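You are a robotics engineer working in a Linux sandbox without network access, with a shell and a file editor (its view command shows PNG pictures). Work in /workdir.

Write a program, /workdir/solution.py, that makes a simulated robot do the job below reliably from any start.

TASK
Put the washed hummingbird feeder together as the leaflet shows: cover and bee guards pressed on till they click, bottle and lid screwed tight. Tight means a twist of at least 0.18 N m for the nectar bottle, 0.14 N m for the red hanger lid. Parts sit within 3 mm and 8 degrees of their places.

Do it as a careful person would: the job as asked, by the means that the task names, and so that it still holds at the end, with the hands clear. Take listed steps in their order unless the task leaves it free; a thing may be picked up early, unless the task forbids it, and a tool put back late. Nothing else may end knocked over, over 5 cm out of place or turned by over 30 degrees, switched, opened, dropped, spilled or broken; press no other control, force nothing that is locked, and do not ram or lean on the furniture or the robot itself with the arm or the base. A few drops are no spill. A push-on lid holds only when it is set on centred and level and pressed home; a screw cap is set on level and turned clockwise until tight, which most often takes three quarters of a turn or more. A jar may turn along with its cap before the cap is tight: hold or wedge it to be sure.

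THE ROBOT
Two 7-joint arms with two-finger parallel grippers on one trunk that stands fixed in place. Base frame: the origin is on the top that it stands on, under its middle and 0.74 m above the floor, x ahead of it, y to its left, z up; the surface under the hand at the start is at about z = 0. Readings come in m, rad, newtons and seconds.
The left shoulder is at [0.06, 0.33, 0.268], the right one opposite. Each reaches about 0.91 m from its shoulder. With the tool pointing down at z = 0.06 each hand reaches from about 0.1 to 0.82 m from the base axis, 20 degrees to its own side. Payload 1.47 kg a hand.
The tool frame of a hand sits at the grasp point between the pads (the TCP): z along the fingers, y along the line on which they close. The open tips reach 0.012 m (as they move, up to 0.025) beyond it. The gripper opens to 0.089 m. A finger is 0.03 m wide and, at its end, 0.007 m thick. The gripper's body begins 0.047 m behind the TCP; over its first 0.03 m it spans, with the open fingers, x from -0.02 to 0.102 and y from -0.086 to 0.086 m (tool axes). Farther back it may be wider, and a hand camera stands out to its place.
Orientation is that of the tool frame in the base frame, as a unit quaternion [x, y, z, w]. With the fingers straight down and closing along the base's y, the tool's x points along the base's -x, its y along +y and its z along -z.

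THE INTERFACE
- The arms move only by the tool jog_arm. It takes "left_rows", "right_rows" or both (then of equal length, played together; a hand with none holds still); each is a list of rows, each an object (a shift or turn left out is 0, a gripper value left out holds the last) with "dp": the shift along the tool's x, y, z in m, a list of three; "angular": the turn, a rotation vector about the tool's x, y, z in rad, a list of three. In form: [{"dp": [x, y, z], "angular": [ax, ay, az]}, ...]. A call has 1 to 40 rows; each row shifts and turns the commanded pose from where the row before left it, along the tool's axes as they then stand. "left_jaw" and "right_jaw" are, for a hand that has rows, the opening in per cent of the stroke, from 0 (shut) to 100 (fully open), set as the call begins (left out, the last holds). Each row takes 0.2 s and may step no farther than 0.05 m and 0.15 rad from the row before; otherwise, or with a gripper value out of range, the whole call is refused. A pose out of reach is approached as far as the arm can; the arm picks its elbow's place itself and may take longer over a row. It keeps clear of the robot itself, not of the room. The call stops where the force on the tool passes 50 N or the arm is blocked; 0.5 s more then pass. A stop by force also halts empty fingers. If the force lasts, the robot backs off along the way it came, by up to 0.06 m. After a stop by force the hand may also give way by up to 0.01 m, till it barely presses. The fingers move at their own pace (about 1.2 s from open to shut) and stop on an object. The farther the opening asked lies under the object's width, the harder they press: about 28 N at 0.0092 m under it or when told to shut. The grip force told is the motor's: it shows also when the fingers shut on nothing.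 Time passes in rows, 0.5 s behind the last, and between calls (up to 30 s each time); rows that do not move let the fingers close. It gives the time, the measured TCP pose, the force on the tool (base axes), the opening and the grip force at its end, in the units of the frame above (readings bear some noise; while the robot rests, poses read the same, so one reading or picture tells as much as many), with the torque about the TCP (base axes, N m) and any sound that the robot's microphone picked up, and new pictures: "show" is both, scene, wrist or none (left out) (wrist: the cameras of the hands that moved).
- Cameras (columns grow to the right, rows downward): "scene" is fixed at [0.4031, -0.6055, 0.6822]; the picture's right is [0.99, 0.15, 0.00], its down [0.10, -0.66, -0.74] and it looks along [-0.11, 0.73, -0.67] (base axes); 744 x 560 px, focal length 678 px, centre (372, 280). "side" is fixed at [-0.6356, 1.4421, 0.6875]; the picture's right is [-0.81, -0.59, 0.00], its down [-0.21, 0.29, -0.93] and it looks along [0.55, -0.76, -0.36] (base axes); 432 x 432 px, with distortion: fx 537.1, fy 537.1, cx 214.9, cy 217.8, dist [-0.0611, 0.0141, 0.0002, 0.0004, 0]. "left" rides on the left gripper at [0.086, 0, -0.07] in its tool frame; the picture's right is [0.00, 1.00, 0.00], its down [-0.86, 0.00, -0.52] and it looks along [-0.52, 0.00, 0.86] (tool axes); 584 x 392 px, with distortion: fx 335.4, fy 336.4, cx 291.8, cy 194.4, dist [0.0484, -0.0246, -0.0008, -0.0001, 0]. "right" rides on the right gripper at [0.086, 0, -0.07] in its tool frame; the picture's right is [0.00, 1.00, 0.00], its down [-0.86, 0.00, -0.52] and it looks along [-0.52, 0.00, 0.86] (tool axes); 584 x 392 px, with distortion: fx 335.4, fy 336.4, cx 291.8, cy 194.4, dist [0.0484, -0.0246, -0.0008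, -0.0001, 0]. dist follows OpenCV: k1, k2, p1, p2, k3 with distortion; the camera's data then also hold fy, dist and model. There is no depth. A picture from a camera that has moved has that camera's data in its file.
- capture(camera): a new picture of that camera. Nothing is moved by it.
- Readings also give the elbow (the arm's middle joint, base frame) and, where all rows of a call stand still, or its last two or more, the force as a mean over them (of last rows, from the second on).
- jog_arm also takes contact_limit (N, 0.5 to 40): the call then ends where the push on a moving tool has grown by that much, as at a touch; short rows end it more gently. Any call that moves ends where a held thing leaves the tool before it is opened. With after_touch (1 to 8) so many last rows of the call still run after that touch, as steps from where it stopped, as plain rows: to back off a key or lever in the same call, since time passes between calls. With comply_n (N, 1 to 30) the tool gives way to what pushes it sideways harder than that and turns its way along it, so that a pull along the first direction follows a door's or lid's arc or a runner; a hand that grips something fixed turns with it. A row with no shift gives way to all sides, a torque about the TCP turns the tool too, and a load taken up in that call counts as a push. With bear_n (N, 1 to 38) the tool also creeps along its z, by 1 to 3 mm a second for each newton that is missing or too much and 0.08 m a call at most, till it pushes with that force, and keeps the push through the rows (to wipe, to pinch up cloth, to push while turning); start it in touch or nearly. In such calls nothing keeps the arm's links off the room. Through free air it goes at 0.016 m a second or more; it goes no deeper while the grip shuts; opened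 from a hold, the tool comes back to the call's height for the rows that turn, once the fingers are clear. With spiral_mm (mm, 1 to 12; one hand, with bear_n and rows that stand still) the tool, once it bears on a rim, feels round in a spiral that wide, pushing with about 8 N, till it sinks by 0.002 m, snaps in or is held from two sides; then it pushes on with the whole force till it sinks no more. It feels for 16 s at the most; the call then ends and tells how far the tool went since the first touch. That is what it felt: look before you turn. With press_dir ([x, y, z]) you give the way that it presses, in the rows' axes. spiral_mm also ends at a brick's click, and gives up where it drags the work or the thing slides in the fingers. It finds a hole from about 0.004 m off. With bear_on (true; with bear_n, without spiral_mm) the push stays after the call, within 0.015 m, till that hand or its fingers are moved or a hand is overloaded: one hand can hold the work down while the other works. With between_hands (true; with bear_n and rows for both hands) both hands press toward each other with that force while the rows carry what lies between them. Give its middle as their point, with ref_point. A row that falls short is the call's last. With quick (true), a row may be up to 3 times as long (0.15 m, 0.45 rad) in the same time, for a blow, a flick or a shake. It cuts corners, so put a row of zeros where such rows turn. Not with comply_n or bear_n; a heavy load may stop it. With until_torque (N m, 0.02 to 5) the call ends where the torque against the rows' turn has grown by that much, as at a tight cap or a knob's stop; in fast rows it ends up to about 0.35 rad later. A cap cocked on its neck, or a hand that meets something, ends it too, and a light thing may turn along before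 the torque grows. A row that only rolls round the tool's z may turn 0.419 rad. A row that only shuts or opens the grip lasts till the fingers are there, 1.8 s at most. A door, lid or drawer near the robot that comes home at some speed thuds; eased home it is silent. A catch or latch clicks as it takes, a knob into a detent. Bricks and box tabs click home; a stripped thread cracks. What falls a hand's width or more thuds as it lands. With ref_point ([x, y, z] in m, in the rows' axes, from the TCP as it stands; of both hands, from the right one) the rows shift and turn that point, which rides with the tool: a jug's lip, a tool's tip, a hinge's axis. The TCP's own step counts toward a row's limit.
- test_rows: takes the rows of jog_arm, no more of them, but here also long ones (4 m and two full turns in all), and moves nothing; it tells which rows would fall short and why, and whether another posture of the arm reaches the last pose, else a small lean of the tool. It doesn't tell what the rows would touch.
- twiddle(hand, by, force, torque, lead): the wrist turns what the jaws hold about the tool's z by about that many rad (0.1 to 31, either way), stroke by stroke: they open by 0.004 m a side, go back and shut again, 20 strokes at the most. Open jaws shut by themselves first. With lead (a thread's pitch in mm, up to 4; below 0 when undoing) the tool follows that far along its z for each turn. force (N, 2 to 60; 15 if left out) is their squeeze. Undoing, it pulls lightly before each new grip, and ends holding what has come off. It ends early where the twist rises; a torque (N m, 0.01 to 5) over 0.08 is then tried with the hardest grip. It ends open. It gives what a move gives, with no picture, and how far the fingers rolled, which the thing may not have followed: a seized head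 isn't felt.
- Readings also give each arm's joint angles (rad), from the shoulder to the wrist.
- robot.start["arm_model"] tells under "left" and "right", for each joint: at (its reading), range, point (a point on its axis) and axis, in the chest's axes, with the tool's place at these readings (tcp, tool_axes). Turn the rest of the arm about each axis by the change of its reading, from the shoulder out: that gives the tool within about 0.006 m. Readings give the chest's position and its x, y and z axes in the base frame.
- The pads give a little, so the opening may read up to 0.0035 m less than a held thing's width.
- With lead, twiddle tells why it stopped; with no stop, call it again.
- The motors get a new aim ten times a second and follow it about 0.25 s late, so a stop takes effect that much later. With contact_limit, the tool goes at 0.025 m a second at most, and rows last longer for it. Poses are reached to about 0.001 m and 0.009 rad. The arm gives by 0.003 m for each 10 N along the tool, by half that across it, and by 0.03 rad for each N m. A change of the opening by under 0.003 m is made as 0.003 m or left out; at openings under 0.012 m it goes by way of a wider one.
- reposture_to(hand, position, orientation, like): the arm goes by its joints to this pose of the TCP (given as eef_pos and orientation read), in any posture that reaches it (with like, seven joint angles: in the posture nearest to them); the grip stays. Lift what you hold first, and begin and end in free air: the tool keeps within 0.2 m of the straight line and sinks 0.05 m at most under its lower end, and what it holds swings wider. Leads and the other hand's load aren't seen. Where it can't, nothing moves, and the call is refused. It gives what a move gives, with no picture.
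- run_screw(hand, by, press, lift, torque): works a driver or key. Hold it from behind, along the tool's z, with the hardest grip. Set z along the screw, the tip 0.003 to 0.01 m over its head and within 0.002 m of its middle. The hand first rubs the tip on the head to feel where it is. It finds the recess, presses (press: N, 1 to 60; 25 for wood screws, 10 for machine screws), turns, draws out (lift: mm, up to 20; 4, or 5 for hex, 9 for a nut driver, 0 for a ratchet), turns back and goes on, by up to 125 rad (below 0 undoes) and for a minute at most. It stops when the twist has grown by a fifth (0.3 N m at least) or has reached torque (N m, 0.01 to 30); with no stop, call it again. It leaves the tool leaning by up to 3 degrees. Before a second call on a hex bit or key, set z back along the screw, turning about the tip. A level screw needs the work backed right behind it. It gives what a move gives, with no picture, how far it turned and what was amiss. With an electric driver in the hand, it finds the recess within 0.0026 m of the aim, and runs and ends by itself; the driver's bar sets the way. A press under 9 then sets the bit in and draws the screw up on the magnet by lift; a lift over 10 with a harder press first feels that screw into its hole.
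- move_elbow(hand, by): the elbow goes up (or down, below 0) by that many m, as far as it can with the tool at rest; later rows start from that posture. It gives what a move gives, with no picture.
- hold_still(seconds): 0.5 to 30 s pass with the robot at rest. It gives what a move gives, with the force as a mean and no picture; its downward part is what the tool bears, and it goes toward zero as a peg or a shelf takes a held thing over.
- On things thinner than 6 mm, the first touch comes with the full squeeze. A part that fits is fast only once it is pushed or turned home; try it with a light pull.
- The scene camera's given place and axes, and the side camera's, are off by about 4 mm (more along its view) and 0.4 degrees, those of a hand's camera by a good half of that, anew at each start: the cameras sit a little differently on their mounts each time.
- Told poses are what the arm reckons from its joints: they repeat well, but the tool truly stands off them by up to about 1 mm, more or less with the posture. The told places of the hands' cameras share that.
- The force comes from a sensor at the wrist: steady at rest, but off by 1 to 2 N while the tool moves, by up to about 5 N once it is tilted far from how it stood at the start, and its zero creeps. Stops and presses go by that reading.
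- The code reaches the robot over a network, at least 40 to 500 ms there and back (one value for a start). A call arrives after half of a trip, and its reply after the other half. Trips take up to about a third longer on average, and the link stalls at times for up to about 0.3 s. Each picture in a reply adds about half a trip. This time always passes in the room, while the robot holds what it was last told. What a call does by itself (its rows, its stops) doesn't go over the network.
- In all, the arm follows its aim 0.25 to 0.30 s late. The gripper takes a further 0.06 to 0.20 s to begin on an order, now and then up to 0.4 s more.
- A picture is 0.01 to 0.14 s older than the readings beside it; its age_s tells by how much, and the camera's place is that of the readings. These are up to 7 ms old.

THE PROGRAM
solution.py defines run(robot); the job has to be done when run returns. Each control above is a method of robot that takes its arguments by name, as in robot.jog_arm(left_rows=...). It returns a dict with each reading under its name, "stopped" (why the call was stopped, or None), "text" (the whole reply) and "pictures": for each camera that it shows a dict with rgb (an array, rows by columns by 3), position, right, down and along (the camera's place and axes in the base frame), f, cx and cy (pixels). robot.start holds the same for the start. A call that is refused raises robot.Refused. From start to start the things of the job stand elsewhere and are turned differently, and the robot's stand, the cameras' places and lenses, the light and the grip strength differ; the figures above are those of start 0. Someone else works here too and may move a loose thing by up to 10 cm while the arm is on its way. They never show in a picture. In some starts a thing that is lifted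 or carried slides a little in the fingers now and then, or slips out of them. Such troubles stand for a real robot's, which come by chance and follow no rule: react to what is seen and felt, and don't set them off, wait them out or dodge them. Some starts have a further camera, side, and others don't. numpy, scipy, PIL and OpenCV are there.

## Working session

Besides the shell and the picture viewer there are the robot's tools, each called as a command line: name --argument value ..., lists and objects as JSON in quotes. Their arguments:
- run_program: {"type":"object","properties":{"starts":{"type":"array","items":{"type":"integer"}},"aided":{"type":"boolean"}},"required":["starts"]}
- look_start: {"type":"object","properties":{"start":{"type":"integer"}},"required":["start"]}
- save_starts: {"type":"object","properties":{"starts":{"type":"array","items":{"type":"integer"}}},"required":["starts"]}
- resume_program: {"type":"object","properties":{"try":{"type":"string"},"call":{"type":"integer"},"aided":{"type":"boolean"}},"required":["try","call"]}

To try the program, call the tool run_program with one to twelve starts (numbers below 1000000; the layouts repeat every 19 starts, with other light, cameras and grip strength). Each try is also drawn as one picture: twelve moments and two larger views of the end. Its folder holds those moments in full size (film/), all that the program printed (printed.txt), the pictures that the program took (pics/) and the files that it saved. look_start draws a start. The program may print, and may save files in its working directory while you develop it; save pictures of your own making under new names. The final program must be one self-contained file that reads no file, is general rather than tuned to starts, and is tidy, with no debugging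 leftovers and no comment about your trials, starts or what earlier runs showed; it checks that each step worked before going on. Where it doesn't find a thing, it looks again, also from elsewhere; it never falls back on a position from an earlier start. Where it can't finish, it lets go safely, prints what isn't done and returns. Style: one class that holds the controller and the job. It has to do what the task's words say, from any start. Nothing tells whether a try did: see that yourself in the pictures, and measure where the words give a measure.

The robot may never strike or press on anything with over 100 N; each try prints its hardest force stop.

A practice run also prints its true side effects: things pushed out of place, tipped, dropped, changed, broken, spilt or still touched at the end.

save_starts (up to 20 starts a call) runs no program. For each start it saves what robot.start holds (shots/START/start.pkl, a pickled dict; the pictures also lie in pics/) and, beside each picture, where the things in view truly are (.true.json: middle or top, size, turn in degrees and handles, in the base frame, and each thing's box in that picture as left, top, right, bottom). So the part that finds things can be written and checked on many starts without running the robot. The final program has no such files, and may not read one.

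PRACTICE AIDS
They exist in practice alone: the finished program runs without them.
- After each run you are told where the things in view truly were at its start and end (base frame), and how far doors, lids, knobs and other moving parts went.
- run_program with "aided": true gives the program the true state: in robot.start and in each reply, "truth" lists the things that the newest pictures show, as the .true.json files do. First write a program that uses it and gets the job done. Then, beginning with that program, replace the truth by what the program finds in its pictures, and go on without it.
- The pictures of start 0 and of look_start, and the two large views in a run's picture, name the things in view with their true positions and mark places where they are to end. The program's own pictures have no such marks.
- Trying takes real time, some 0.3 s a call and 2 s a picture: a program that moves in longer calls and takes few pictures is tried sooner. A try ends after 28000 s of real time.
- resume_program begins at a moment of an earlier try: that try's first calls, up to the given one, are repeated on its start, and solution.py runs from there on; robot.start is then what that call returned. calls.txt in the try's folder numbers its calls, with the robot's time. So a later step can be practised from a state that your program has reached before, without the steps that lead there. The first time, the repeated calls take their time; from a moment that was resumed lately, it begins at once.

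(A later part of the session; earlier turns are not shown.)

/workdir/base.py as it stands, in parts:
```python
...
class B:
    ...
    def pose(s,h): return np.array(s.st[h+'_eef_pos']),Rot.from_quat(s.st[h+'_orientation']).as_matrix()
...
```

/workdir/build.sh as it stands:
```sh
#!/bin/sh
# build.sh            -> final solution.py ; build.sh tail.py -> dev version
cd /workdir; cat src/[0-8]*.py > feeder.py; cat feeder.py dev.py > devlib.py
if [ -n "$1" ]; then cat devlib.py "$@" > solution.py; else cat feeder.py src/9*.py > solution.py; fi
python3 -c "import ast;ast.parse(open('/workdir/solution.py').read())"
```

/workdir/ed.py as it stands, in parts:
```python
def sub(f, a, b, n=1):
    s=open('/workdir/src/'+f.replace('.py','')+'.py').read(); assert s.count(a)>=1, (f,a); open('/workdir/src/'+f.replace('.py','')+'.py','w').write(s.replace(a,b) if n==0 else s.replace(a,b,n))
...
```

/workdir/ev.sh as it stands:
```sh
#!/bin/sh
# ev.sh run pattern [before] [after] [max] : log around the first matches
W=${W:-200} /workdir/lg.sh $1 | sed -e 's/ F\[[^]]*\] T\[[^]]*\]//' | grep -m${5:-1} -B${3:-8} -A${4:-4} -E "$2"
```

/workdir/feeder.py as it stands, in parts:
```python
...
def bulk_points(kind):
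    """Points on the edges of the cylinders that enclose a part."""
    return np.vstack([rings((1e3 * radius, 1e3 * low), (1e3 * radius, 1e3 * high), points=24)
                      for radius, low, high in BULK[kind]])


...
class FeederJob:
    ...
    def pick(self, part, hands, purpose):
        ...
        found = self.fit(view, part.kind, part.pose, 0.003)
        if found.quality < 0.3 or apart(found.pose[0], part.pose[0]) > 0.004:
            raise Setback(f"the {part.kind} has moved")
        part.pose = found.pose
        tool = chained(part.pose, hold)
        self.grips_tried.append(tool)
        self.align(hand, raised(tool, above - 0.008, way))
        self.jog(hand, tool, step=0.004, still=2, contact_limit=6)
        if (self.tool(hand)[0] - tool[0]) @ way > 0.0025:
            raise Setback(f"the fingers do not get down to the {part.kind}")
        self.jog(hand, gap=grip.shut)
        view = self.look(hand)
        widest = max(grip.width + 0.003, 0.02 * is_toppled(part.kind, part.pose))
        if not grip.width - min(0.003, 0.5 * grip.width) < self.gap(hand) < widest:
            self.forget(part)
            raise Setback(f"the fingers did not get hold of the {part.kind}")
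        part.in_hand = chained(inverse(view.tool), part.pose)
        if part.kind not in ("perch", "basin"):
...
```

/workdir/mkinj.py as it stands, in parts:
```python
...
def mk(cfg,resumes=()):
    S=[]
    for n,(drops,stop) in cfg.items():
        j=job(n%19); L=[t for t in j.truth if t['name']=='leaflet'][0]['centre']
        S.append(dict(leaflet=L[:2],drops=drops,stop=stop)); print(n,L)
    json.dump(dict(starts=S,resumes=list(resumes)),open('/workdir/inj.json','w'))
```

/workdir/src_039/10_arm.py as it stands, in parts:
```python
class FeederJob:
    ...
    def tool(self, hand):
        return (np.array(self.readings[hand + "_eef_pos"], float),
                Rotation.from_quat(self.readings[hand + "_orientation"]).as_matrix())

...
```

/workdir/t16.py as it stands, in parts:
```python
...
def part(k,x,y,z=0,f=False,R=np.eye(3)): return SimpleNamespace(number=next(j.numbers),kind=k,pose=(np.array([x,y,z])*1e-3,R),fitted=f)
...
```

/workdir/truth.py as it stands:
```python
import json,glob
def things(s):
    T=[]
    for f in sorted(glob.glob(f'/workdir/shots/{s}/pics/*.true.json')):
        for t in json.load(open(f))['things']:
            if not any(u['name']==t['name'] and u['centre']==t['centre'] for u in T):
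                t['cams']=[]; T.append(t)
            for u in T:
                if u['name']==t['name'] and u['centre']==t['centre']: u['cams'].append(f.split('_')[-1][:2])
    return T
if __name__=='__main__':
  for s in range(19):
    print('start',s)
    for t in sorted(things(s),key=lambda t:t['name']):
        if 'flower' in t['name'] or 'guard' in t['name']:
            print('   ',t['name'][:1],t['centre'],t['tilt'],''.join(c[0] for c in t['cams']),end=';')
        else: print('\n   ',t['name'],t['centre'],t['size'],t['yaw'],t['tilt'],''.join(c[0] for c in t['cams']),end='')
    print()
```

```bash
cd /workdir && ls runs | tail -20; cat lg.sh; cat xr.py; W=200 ./lg.sh 040_start406 | tail -60
```

```text
036_start318
036_start319
036_start322
037_start322
038_start0
038_start3
039_start314
039_start400
039_start401
039_start402
039_start403
039_start404
039_start405
039_start406
039_start407
039_start408
039_start409
039_start410
040_start406
041_start314
#!/bin/sh
# lg.sh run [from-pattern]: compact log
cat /workdir/runs/$1*/log.txt | sed -e "s/jog_ //; s/'//g; s/: the force on the tool changed.*/ touch]/; s/left_jaw/jaw/; s/right_jaw/jaw/; s/  */ /g" | grep -v "capt {camera" | awk '/^ view/{printf " %s",$2;next}{printf "\n%s",$0}' | cut -c1-${W:-230}
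class Run(Dev):
    TRIES = 8
    def report(self, text):
        log('##', text); print(text)
        if sys.exc_info()[0] and not isinstance(sys.exc_info()[1], (Setback, self.robot.Refused)): log(traceback.format_exc()); print('BUG')
        if _LOG is not sys.stdout:
            d = {k: v for k, v in vars(self).items() if k not in ('robot', 'numbers', 'first_views')}; d['readings'] = {k: v for k, v in self.readings.items() if k != 'pictures'}
            G = [(p, p.gripped) for p in self.parts]
            for p, g in G: p.gripped = None
            pickle.dump(d, open(f'state{self.n:03d}.pkl', 'wb'))
            for p, g in G: p.gripped = g
    def enter(self, view, kind, found, part=None):
        n = len(self.parts); p = super().enter(view, kind, found, part)
        if len(self.parts) > n and self.truth:
            c = middle(found.pose, kind); e = min([apart(t['centre'], c) for t in self.true(kind)] + [9])
            log('   NEW', 'FALSE' if e > .025 else 'true', kind, view.name, view.hand, mm(c), f'q{found.quality:.2f} s{found.seen:.2f} c{found.contrast:.0f} blur{p.blur*1e3:.0f}')
        return p
    def cmp(self, tag, kind, pose):
        if not self.truth: return log('  ', tag, kind, pp(pose))
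        c = placed(pose, [0, 0, .056 if kind == 'bottle' else 0]); T = self.true(kind, c)
        if not T: return log('  ', tag, kind, pp(pose), 'no truth')
        t = T[0]; e = np.array(t['centre']) - c
        if kind != 'bottle': e[2] = t['foot_top_z'][0] - c[2]
        log('  ', tag, kind, pp(pose), 'true-own', mm(e), 'yaw', t['yaw'], 'tilt', t['tilt'])
    def measure(self, view, part):
        r = super().measure(view, part); self.cmp('measure', part.kind, part.pose); return r
    def measure_feeder(self, view):
        r = super().measure_feeder(view); a = self.anchor(); self.cmp(f'feeder{"" if r else " NONE"}', a.kind, a.pose); return r
    def check_hold(self, view, part):
        if _LOG is not sys.stdout: pickle.dump((part.kind, part.in_hand, part.gripped.name), open(view.name + '.hold', 'wb'))
        r = super().check_hold(view, part); self.cmp('hold', part.kind, self.carried(part)); return r
    def steadiness(self, view, part):
        r = super().steadiness(view, part); log('   inhand', part.kind, f'steady {r:.2f}'); return r
    def sighted_hold(self, view, part):
        f = super().sighted_hold(view, part); log('   inhand', part.kind, 'd', mm(f.pose[0] - part.in_hand[0]), dg(turn_between(part.in_hand[1], f.pose[1])), f'q{f.quality:.2f} seen{f.seen:.2f}')
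        return f
    def attach(self, part, port=None):
        super().attach(part, port); self.cmp('attach', part.kind, part.pose)
    def is_seated(self, view, part):
        r = super().is_seated(view, part)
        if not r: log('   NOT SEATED', part.kind)
        return r
    def forget(self, part):
        log('   FORGET', part.kind, pp(part.pose)); super().forget(part)
    def survey(self):
        super().survey(); log('leaflet', pp(self.leaflet), self.wall)
        for p in self.parts: self.cmp(f'survey trust{p.trust:.2f} blur{p.blur*1e3:.0f}', p.kind, p.pose)
    def call(self, control, **a):
        if self.readings['time'] > 3200: raise SystemExit
        r = super().call(control, **a)
        for h in HANDS:
            if (a.get('hand') == h or h + '_rows' in a) and self.leaflet is not None:
                b = self.robot_balls(h); w = (self.from_leaflet(b[:, :3]) - b[:, 3]).min(); o = self.between(b, self.robot_balls(HANDS[h == 'left']))
                if min(w, o) < 0.008: log('   CLOSE', h, 'leaf/wall', mm(w), 'other', mm(o), np.round(self.joints(h), 2))
        return r
def run(robot):
    j = Run(robot); j.truth = robot.start.get('truth'); t0 = time.process_time()
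    try: j.run()
    except SystemExit: print('DEV TIME LIMIT')
    except Exception: log(traceback.format_exc()); raise
    finally: log('cpu', time.process_time() - t0)
 feeder cover [280.8 99.3 22. ] r[ -0. -0. -90.3] true-own [-0.8 0.7 -0. ] yaw -135.0 tilt 0
 TRUE seal [ 165. -340. 15.] yaw 3.0 tilt 90 [-4. 34.] 
 TRUE cover [280. 100. 38.] yaw -135.0 tilt 0 [22. 53.] 
529 t958 repo l [ 285. -126.2 170.2] yaw-103 z[-22.3 -6.5] F[-0.9, 0.2, 0.3] T[-0.03, -0.15, 0.01] gap88.8/0.0 q[ 0.96 0.28 -0.01 1.87 0.43 1.17 -1.01] 
530 t960 repo l [ 200.4 -325.7 94.5] yaw-162 z[-44.4 -14.7] F[-0.8, 0.1, 0.5] T[0.0, -0.14, 0.03] gap88.8/0.1 q[ 1.04 1.02 0.06 1.09 0.91 1.38 -2.09] 
531 t962 l [ 200.6 -325.5 94.8] yaw-162 z[-44.4 -14.7] F[-1.0, 0.3, 0.6] T[-0.01, -0.16, 0.05] gap88.8/0.0  v187
 measure seal [ 163.9 -343.2 15.5] r[-67.1 -70.7 -67.1] true-own [ 1.1 3.2 -19.5] yaw 3.0 tilt 90
532 t964 {jaw: 50.62} l [ 197.5 -327. 95.1] yaw-162 z[-44.6 -14.4] F[-0.9, 0.1, 0.7] T[0.01, -0.16, 0.04] gap45.1/0.0 
533 t966 l [ 195.3 -328.5 50.7] yaw-162 z[-44.6 -14.4] F[-1.1, 0.1, 0.6] T[0.01, -0.16, 0.03] gap45.1/0.0  v188
534 t967 l [ 189.6 -329.7 49.5] yaw-162 z[-44.6 -14.4] F[-0.7, 0.2, 0.6] T[-0.01, -0.13, 0.03] gap45.1/0.1 
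535 t969 {contact_limit: 6} l [ 177.7 -333.9 38.2] yaw-162 z[-44.6 -14.4] F[-0.9, 0.1, 0.8] T[0.02, -0.17, 0.04] gap45.1/0.1 ["left hand out of reach, approached as far as the arm can: row 6 (row 6: t
## Setback in placing seal 1 of 1: the fingers do not get down to the seal
536 t970 {jaw: 64.23} l [ 177.7 -333.9 38.1] yaw-162 z[-44.6 -14.4] F[-0.9, 0.0, 0.8] T[0.02, -0.18, 0.02] gap57.1/0.1 
537 t972 l [ 178. -333.9 98.2] yaw-162 z[-44.6 -14.4] F[-0.9, 0.3, 0.4] T[-0.02, -0.13, 0.04] gap57.1/0.1 
538 t973 {jaw: 100.0} l [ 178.1 -333.9 98.4] yaw-162 z[-44.6 -14.3] F[-0.9, 0.1, 0.5] T[-0.01, -0.14, 0.04] gap88.8/0.1 
539 t975 l [ 198.4 -326.4 94.5] yaw-162 z[-44.7 -14.6] F[-0.7, -0.1, 0.8] T[0.02, -0.17, 0.0] gap88.8/0.0  v189
 measure seal [ 164.3 -343.3 15.5] r[-67. -70.7 -67. ] true-own [ 0.7 3.3 -19.5] yaw 3.0 tilt 90
540 t977 {jaw: 50.62} l [ 198. -327.4 95.3] yaw-162 z[-44.6 -14.7] F[-0.9, 0.1, 0.7] T[0.0, -0.17, 0.04] gap45.1/0.0 
541 t979 l [ 195.2 -328.3 49.7] yaw-162 z[-44.6 -14.7] F[-0.9, 0.2, 0.5] T[-0.01, -0.14, 0.04] gap45.1/0.1  v190
542 t980 l [ 189.4 -330.5 50.2] yaw-162 z[-44.7 -14.3] F[-0.8, 0.2, 0.6] T[-0.01, -0.14, 0.05] gap45.1/0.0 
543 t982 {contact_limit: 6} l [ 177.8 -332.8 36.6] yaw-162 z[-44.7 -14.3] F[-0.8, 0.2, 0.9] T[-0.01, -0.19, 0.04] gap45.1/0.1 ["left hand out of reach, approached as far as the arm can: row 6 (row 6: 
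## Setback in placing seal 1 of 1: the fingers do not get down to the seal
544 t983 {jaw: 64.23} l [ 177.9 -332.8 36.6] yaw-162 z[-44.7 -14.3] F[-0.8, 0.2, 0.7] T[-0.01, -0.16, 0.04] gap57.1/0.0 
545 t985 l [ 177.2 -333. 96.5] yaw-162 z[-44.7 -14.2] F[-0.9, 0.0, 0.4] T[0.0, -0.13, 0.01] gap57.1/0.0 
546 t987 repo r [ 610.2 -329.8 450.2] yaw20 z[ 0.2 -0.2] F[0.4, 0.5, -0.4] T[-0.08, 0.06, -0.01] gap88.8/0.1 q[-0.04 0.47 0.08 0.75 -0.04 1.92 -0.34] 
547 t988 repo l [ 191.6 -329.2 96. ] yaw-162 z[-38.8 -12.4] F[-0.8, 0.1, 0.5] T[-0.02, -0.15, 0.02] gap57.1/0.0 q[ 1.11 0.95 0.04 1.14 0.79 1.28 -2.02] 
548 t990 {jaw: 100.0} l [ 191.5 -329.4 96.2] yaw-162 z[-38.7 -12.5] F[-0.9, 0.0, 0.6] T[0.0, -0.17, 0.02] gap88.8/0.1 
549 t991 l [ 191.5 -329.4 96.2] yaw-162 z[-38.7 -12.5] F[-0.9, 0.1, 0.7] T[-0.01, -0.18, 0.03] gap88.8/0.1  v191
 measure seal [ 164. -342.9 15.5] r[-67.4 -70.5 -67.4] true-own [ 1. 2.9 -19.5] yaw 3.0 tilt 90
550 t993 {jaw: 50.62} l [ 191. -329.3 96.1] yaw-162 z[-38.7 -12.5] F[-0.9, 0.1, 0.7] T[0.0, -0.18, 0.02] gap44.5/0.0 
551 t995 l [ 186. -331.1 52.5] yaw-162 z[-38.7 -12.4] F[-0.9, 0.1, 0.7] T[-0.01, -0.18, 0.04] gap44.5/0.2  v192
552 t996 l [ 181. -332.9 51.3] yaw-162 z[-38.7 -12.4] F[-0.9, 0.1, 0.5] T[0.0, -0.15, 0.02] gap44.5/0.1 
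553 t997 {contact_limit: 6} l [ 177.4 -333.9 46.3] yaw-162 z[-38.7 -12.4] F[-0.8, 0.2, 0.6] T[-0.02, -0.15, 0.04] gap44.5/0.0 ["left hand out of reach, approached as far as the arm can: row 3 (row 3: 
## Setback in placing seal 1 of 1: the fingers do not get down to the seal
554 t998 {jaw: 63.55} l [ 177.6 -334. 46.1] yaw-162 z[-38.7 -12.5] F[-0.8, 0.1, 0.6] T[-0.01, -0.16, 0.02] gap56.3/0.1 
555 t1000 l [ 177.1 -333.7 105.2] yaw-162 z[-38.7 -12.4] F[-1.0, 0.3, 0.5] T[-0.04, -0.16, 0.05] gap56.3/0.1 
556 t1002 repo l [ 194. -319.2 95.2] yaw-148 z[-39.5 -25.3] F[-0.5, 0.2, 0.5] T[0.0, -0.11, 0.05] gap56.3/0.0 q[ 1. 0.81 0.16 1.48 1.03 1.05 -2.11] 
557 t1003 {jaw: 100.0} l [ 194.1 -319.1 94.8] yaw-148 z[-39.5 -25.2] F[-0.7, 0.3, 0.6] T[0.0, -0.14, 0.06] gap88.5/0.2 
558 t1004 l [ 194.1 -319.1 94.8] yaw-148 z[-39.5 -25.2] F[-0.8, 0.3, 0.6] T[-0.01, -0.14, 0.06] gap88.5/0.1  v193
 measure seal [ 164.3 -343.2 15.5] r[-67. -70.7 -67. ] true-own [ 0.7 3.2 -19.5] yaw 3.0 tilt 90
559 t1006 {jaw: 50.62} l [ 194.3 -319.1 94.8] yaw-147 z[-39.2 -25.6] F[-0.8, 0.1, 0.5] T[-0.01, -0.13, 0.05] gap45.6/0.1 
560 t1008 l [ 191.3 -320. 50.4] yaw-147 z[-39.3 -25.5] F[-0.9, 0.1, 0.5] T[0.0, -0.14, 0.06] gap45.6/0.0  v194
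561 t1010 l [ 186.6 -323.8 49.3] yaw-147 z[-39.2 -25.6] F[-0.9, 0.1, 0.5] T[0.01, -0.14, 0.06] gap45.6/0.0 
562 t1011 {contact_limit: 6} l [ 182. -326.6 44.9] yaw-147 z[-39.3 -25.5] F[-0.6, 0.1, 0.6] T[0.01, -0.12, 0.04] gap45.6/0.0 ["left hand out of reach, approached as far as the arm can: row 3 (row 3: t
## Setback in placing seal 1 of 1: the fingers do not get down to the seal
563 t1012 {jaw: 64.79} l [ 182.1 -326.6 44.9] yaw-147 z[-39.3 -25.5] F[-0.8, 0.2, 0.6] T[0.01, -0.14, 0.06] gap57.7/0.1 
564 t1013 l [ 182.1 -325.8 105.5] yaw-147 z[-39.3 -25.5] F[-0.9, 0.0, 0.4] T[0.01, -0.14, 0.03] gap57.7/0.0 
565 t1016 repo l [ 198.2 -326.8 95. ] yaw-162 z[-44.5 -14.7] F[-1.0, 0.1, 0.8] T[0.0, -0.17, 0.04] gap57.7/0.1 q[ 1. 1.02 0.15 1.1 0.84 1.34 -2.08] 
566 t1017 {jaw: 100.0} l [ 198. -326.8 94.9] yaw-162 z[-44.5 -14.7] F[-1.0, 0.0, 0.7] T[0.01, -0.17, 0.02] gap88.5/0.0 
567 t1018 l [ 198. -326.8 94.9] yaw-162 z[-44.5 -14.7] F[-1.1, 0.1, 0.9] T[0.01, -0.2, 0.04] gap88.5/0.2  v195
 measure seal [ 164. -343. 15.5] r[-67. -70.7 -67. ] true-own [ 1. 3. -19.5] yaw 3.0 tilt 90
568 t1020 {jaw: 50.62} l [ 197.4 -326.5 95.1] yaw-162 z[-44.5 -14.7] F[-0.9, 0.2, 0.7] T[0.0, -0.16, 0.04] gap48.7/1.3 
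569 t1022 l [ 195. -327.9 50. ] yaw-162 z[-44.5 -14.7] F[-0.9, 0.1, 0.7] T[0.0, -0.17, 0.05] gap45.1/0.1  v196
570 t1024 l [ 189.5 -330. 49.8] yaw-162 z[-44.6 -14.3] F[-0.7, 0.1, 0.7] T[0.01, -0.15, 0.03] gap45.1/0.1 
571 t1025 {contact_limit: 6} l [ 177.6 -333.6 38.3] yaw-162 z[-44.6 -14.3] F[-0.8, 0.1, 0.7] T[0.0, -0.15, 0.03] gap45.1/0.0 ["left hand out of reach, approached as far as the arm can: row 6 (row 6: t
## Setback in placing seal 1 of 1: the fingers do not get down to the seal
572 t1026 {jaw: 64.23} l [ 177.6 -333.5 38.2] yaw-162 z[-44.6 -14.3] F[-0.8, 0.2, 0.6] T[-0.01, -0.14, 0.04] gap57.1/0.1 
573 t1028 l [ 177.9 -332.9 98.1] yaw-162 z[-44.6 -14.3] F[-1.1, 0.4, 0.3] T[-0.03, -0.13, 0.06] gap57.1/0.0 
## Not done: placing seal 1 of 1, placing bottle 1 of 1, screwing the bottle tight, placing lid 1 of 1, screwing the lid tight
cpu 64.424282081
```

```bash
cd /workdir && cat t32.py; cat off.py; cat kin.sh
```

```text
exec(open('/workdir/off.py').read())
import glob
j=state(sorted(glob.glob('runs/039_start406/state*'))[2])
s=j.loose('seal')[0]; print(pp(s.pose),s.awkward, dg(azimuth(-s.pose[1][:,2])))
for hand in HANDS:
  for tilt in (0,12,22,33,45,55,65):
    row=''
    for yaw in range(0,360,15):
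        R=heading(yaw*DEGREE,tilt*DEGREE); spot=middle(s.pose,'seal')*[1,1,0]+.008*UP
        tool=(spot-R@[-.015*(tilt>0),0,tip_depth(.005)],R)
        poses=[stood_off(tool,.06),raised(tool,.02,-R[:,2]),tool]
        room=min(min(j.room(b,[s]), j.between(b[-len(HAND):], j.stand) - 0.015) for b in [j.hand_balls(p,.045) for p in poses])
        row+=('.' if room<-.005 else 'X' if j.postures(hand,poses) else '-')
    print(hand,tilt,row)
import pickle,sys
exec(open('/workdir/devlib.py').read())
from truth import things
class Fake:
    class Refused(Exception): pass
    def __init__(s,n): s.start=pickle.load(open(f'/workdir/shots/{n}/start.pkl','rb'))
def job(n,cls=None):
    j=(cls or Dev)(Fake(n)); j.truth=things(n); return j
STARTS=list(range(19))+[19,23,27,42,1003]

def state(path,cls=None):
    d=pickle.load(open(path,'rb')); j=job(0,cls); vars(j).update(d); j.numbers=count(1000); return j
cd /workdir; ./build.sh xb.py; (timeout 550 python3 t_kin.py 0 1 2 3 4 5 6 7 8 > /tmp/a.txt 2>&1 & timeout 550 python3 t_kin.py 9 10 11 12 13 14 15 16 17 18 > /tmp/b.txt 2>&1; wait); cat /tmp/a.txt /tmp/b.txt | sed 's/<The feeder is put together.>/OK/; s/<Not done.*/FAIL/'
```

```bash
cd /workdir && python3 - <<'E'
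from ed import *
sub('50_hold','''        if (self.tool(hand)[0] - tool[0]) @ way > 0.0025:
''','''        slack = np.ptp(bulk_points(part.kind) @ part.pose[1][2]) / 2 if purpose == "move" else 0.0025
        if (self.tool(hand)[0] - tool[0]) @ way > slack:
''')
exec(open('mkinj.py').read())
mk({}, [dict(state='039_start406/state358',drops=[],stop='seal')])
E
sed -i 's/TRIES = 8/TRIES = 12/' src/10_arm.py xr.py; ./build.sh xr.py xi.py; echo ok
```

```text
ok
```

resume_program --try "039_start406" --call 359 --aided true

```text
start 406: the program ran to its end; ended at 890 s after 121 calls; force stops 0; side effects: none; picture: runs/042_start406/film.png
truly, at the start (base frame, m): nectar basin middle [0.295, -0.093, 0.015], turned 129.0 degrees; green perch ring middle [0.22, 0.143, 0.006], turned -158.0 degrees; white feeder flower middle [0.509, 0.096, 0.006], turned -161.0 degrees; white feeder flower middle [0.434, 0.15, 0.006], turned 137.0 degrees; white feeder flower middle [0.55, -0.008, 0.006], turned -43.0 degrees; white feeder flower middle [0.225, -0.221, 0.006], turned 93.0 degrees; black seal ring middle [0.325, -0.543, 0.003], turned 83.0 degrees; red basin cover middle [0.469, -0.253, 0.016], turned -81.0 degrees; yellow bee guard middle [0.543, -0.359, 0.007], turned 38.0 degrees; yellow bee guard middle [0.316, -0.214, 0.007], turned -11.0 degrees; yellow bee guard middle [0.57, -0.133, 0.007], turned -172.0 degrees; yellow bee guard middle [0.495, -0.506, 0.007], turned 161.0 degrees; nectar bottle middle [0.444, -0.043, 0.028], turned -78.0 degrees; red hanger lid middle [0.314, -0.4, 0.018], turned 116.0 degrees; leaflet middle [0.721, -0.12, 0.133], turned -86.0 degrees
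truly, at the end (base frame, m): nectar basin middle [0.303, -0.089, 0.015], turned 128.0 degrees; green perch ring middle [0.302, -0.09, 0.01], turned -161.0 degrees; white feeder flower middle [0.285, -0.126, 0.04], turned -81.0 degrees; white feeder flower middle [0.267, -0.071, 0.04], turned -135.0 degrees; white feeder flower middle [0.321, -0.053, 0.04], turned -117.0 degrees; white feeder flower middle [0.339, -0.107, 0.04], turned 82.0 degrees; black seal ring middle [0.303, -0.09, 0.037], turned -151.0 degrees; red basin cover middle [0.303, -0.089, 0.038], turned -72.0 degrees; yellow bee guard middle [0.266, -0.071, 0.053], turned -32.0 degrees; yellow bee guard middle [0.339, -0.108, 0.053], turned -97.0 degrees; yellow bee guard middle [0.321, -0.053, 0.053], turned 114.0 degrees; yellow bee guard middle [0.284, -0.126, 0.053], turned 72.0 degrees; nectar bottle middle [0.444, -0.043, 0.028], turned -78.0 degrees; red hanger lid middle [0.314, -0.4, 0.018], turned 116.0 degrees
Setback in placing seal 1 of 1: the right arm finds no way
Setback in placing seal 1 of 1: the right arm finds no way
Setback in placing seal 1 of 1: the seal slipped out of the left hand
The feeder is put together.
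```

```bash
cd /workdir && W=210 ./ev.sh 042_start406 "slipped" 16 8
```

```text
370 t670 r [ 180.8 -363.8 171.1] yaw-252 z[-12.7 38.1] gap88.8/0.0 
371 t674 repo r [ 223.5 -474.2 280.9] yaw49 z[ 5.2 15.4] gap88.8/0.1 q[-0.02 -1.06 -0.62 2.53 -0.24 1.59 -1.2 ] 
372 t677 repo r [ 345.2 -495.5 300.5] yaw16 z[0.1 0.1] gap88.8/0.0 q[-0.5 -0.51 -0.02 2.31 -0.01 1.34 -0.79] 
373 t679 repo l [438.4 591.7 339.5] yaw8 z[20. -2.5] gap88.8/0.0 q[-0.72 -0.26 -0.01 2.08 0.3 1.1 -0.68] 
374 t681 repo l [606. 106.3 245.8] yaw-81 z[ -5.5 -31.5] gap88.5/0.2 q[ 0.19 0.38 -0.02 1.59 0.64 1.24 -1.4 ] 
375 t682 repo l [ 198.3 -325.8 94.3] yaw-162 z[-44.5 -14.5] gap88.5/0.1 q[ 1.05 1.01 0.06 1.1 0.91 1.37 -2.09] 
376 t684 l [ 199.2 -326. 94.9] yaw-162 z[-44.5 -14.8] gap88.8/0.1  v117
 measure seal [ 164. -343.2 15.5] r[-67.1 -70.7 -67.1] true-own [ 1. 3.2 -19.5] yaw 3.0 tilt 90
377 t686 {jaw: 50.62} l [ 198.1 -327.1 94.9] yaw-162 z[-44.6 -14.4] gap45.1/0.0 
378 t688 l [ 195.4 -328.5 50. ] yaw-162 z[-44.6 -14.4] gap44.8/0.1  v118
379 t689 l [ 189.8 -329.6 49.8] yaw-162 z[-44.6 -14.4] gap44.8/0.1 
380 t691 {contact_limit: 6} l [ 178.1 -334.1 38.3] yaw-162 z[-44.6 -14.4] gap45.1/0.0 ["left hand out of reach, approached as far as the arm can: row 6 (row 6: the arm wou
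381 t692 {jaw: 0.0} l [ 178.2 -334. 38.2] yaw-162 z[-44.6 -14.4] gap5.9/27.6 
382 t694 l [ 178.2 -334. 38.2] yaw-162 z[-44.6 -14.4] gap5.9/28.1  v119
383 t695 l [ 193.9 -329.3 49.4] yaw-162 z[-44.7 -14.3] gap5.9/27.1 
 FORGET seal [ 164.4 -343.1 15.5] r[-67.1 -70.6 -67.1]
## Setback in placing seal 1 of 1: the seal slipped out of the left hand
384 t698 {jaw: 13.5} l [ 201.2 -326.8 97.8] yaw-162 z[-44.7 -14.3] gap12.0/0.1  v120
386 t701 repo r [ 284.4 -362.1 351.9] yaw-8 z[14.8 -2.2] gap88.8/0.0 q[-0.14 -1.11 0. 2.54 -0. 1.45 0. ] 
387 t702 r [ 284.3 -362.1 352. ] yaw-8 z[14.8 -2.2] gap88.8/0.2  v121 v122
389 t706 repo l [537.2 -3.7 206.6] yaw-114 z[-20.6 -26.7] gap12.0/0.1 q[ 0.34 0.52 0.06 1.48 0.59 1.37 -1.74] 
390 t708 repo l [508.4 413.4 278.6] yaw-58 z[ 0. -17.2] gap12.0/0.0 q[-0.28 -0. -0.05 1.91 0.3 1.35 -1.39] 
391 t710 repo l [225.6 616. 300.6] yaw0 z[ 0.1 -0.1] gap12.0/0.0 q[-1.03 -0.51 -0.01 2.31 -0. 1.34 -1.04] 
392 t712 repo r [ 209.5 -252.1 340.8] yaw1 z[ 9.4 -4. ] gap88.8/0.2 q[ 0.69 -1.17 0.02 2.53 -0.15 1.7 0.66] 
393 t714 repo r [ 140.6 -233.9 342.8] yaw6 z[17.1 -6.4] gap88.8/0.0 q[ 1.69 -1.24 -0.03 2.52 -0.35 1.99 1.42] 
```

```bash
cd /workdir; sh kin.sh
```

```text
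0 6s hops59 (0.008, 'leaf', 'flower') peL coL flL flL flL flL guL guR guR guR seR boR liR OK
1 7s hops58 (0.019, 'leaf', 'flower') baL > peL coR flL flL flL flL guL guL guL guL seL boR liL OK
2 9s hops65 (-0.018, 'other', 'bottle') peL coL flL flL flL flL guL guL guL guR[m0] >0 guL seL boR[m0] > boL liL OK
3 5s hops56 (0.019, 'leaf', 'guard') peL coL flL flL flL flL guL guL guL guL seL boL liL OK
4 12s hops74 (0.017, 'leaf', 'guard') baR > peL coR[m33] > coR flR flL flL flL guL[m12] >0 guL guL guL guL seL boR liL[m33] >0 liL OK
5 7s hops62 (0.012, 'leaf', 'flower') peL coL flL flL flR flL guL guL guR guL seL boL[m0] > boL liL OK
6 12s hops63 (0.016, 'leaf', 'flower') peL coL flL flL flL flR guL guL guL[m12] >0 guL guL[m45] >0 guL seR[m22] >0 seR boR liR OK
7 6s hops66 (0.018, 'stand', 'bottle') peR coR flL flL flL flL guL guL guR guR seR boR liR OK
8 7s hops60 (0.02, 'stand', 'lid') peL coL flR[m0] >0 flL flL flL flL guL guL guL guL seL boR[m0] > boL liL OK
9 10s hops70 (0.012, 'leaf', 'guard') peL coR flR flR flR flR guL guR guL guL[m22] >0 guL seR boR[m0] > boR liL OK
10 7s hops69 (0.034, 'leaf', 'flower') baL > peL coR flR flL flL flL guL guL guL guL seL boR liR OK
11 11s hops79 (0.013, 'other', 'lid') peL[m0] > peR coR flR flL[m0] >0 flR flL[m0] >0 flR flL[m0] >0 flR guR guR guR guR seR boR liR OK
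12 12s hops79 (0.011, 'other', 'guard') baL > peL coL flL flL flL flL guL guL guR[m0] >0 guL guL seL[m55] >0 seL boR[m0] > boL liL OK
13 14s hops74 (-0.003, 'other', 'flower') peL coL flL flR flR flR guR guL guL[m33] >0 guL guL[m33] >0 guL seL[m22] >0 seL boR liR OK
14 17s hops67 (0.007, 'other', 'flower') peL coL flL flL flL flR[m45] >0 flL guL guL guL guL seR[m12] >0 seR boL liL OK
15 11s hops70 (0.0, 'leaf', '') peL[m22] > peL coL flL flL flL flR[m22] >0 flR guR guR guL guL seL boR liR OK
16 7s hops60 (0.028, 'stand', 'seal') baL > peL coR[m0] > coL flL flL flL flL guL guL guL guL seL boL liL OK
17 6s hops57 (0.014, 'leaf', 'flower') peL coL flL flL flL flL guL guL guL guR seR boR liL OK
18 9s hops69 (0.006, 'stand', 'guard') baL > peL coL flL flL flL flL guL guL guL[m55] >0 guL guR seR boL liR OK
```

```bash
cd /workdir && rm -rf src_042 && cp -r src src_042 && ./build.sh && awk 'length>120' solution.py | wc -l && python3 -m pyflakes solution.py 2>&1 | head; tail -5 solution.py
```

```text
0
python3.13: No module named pyflakes
        print(text)


def run(robot):
    FeederJob(robot).run()
```

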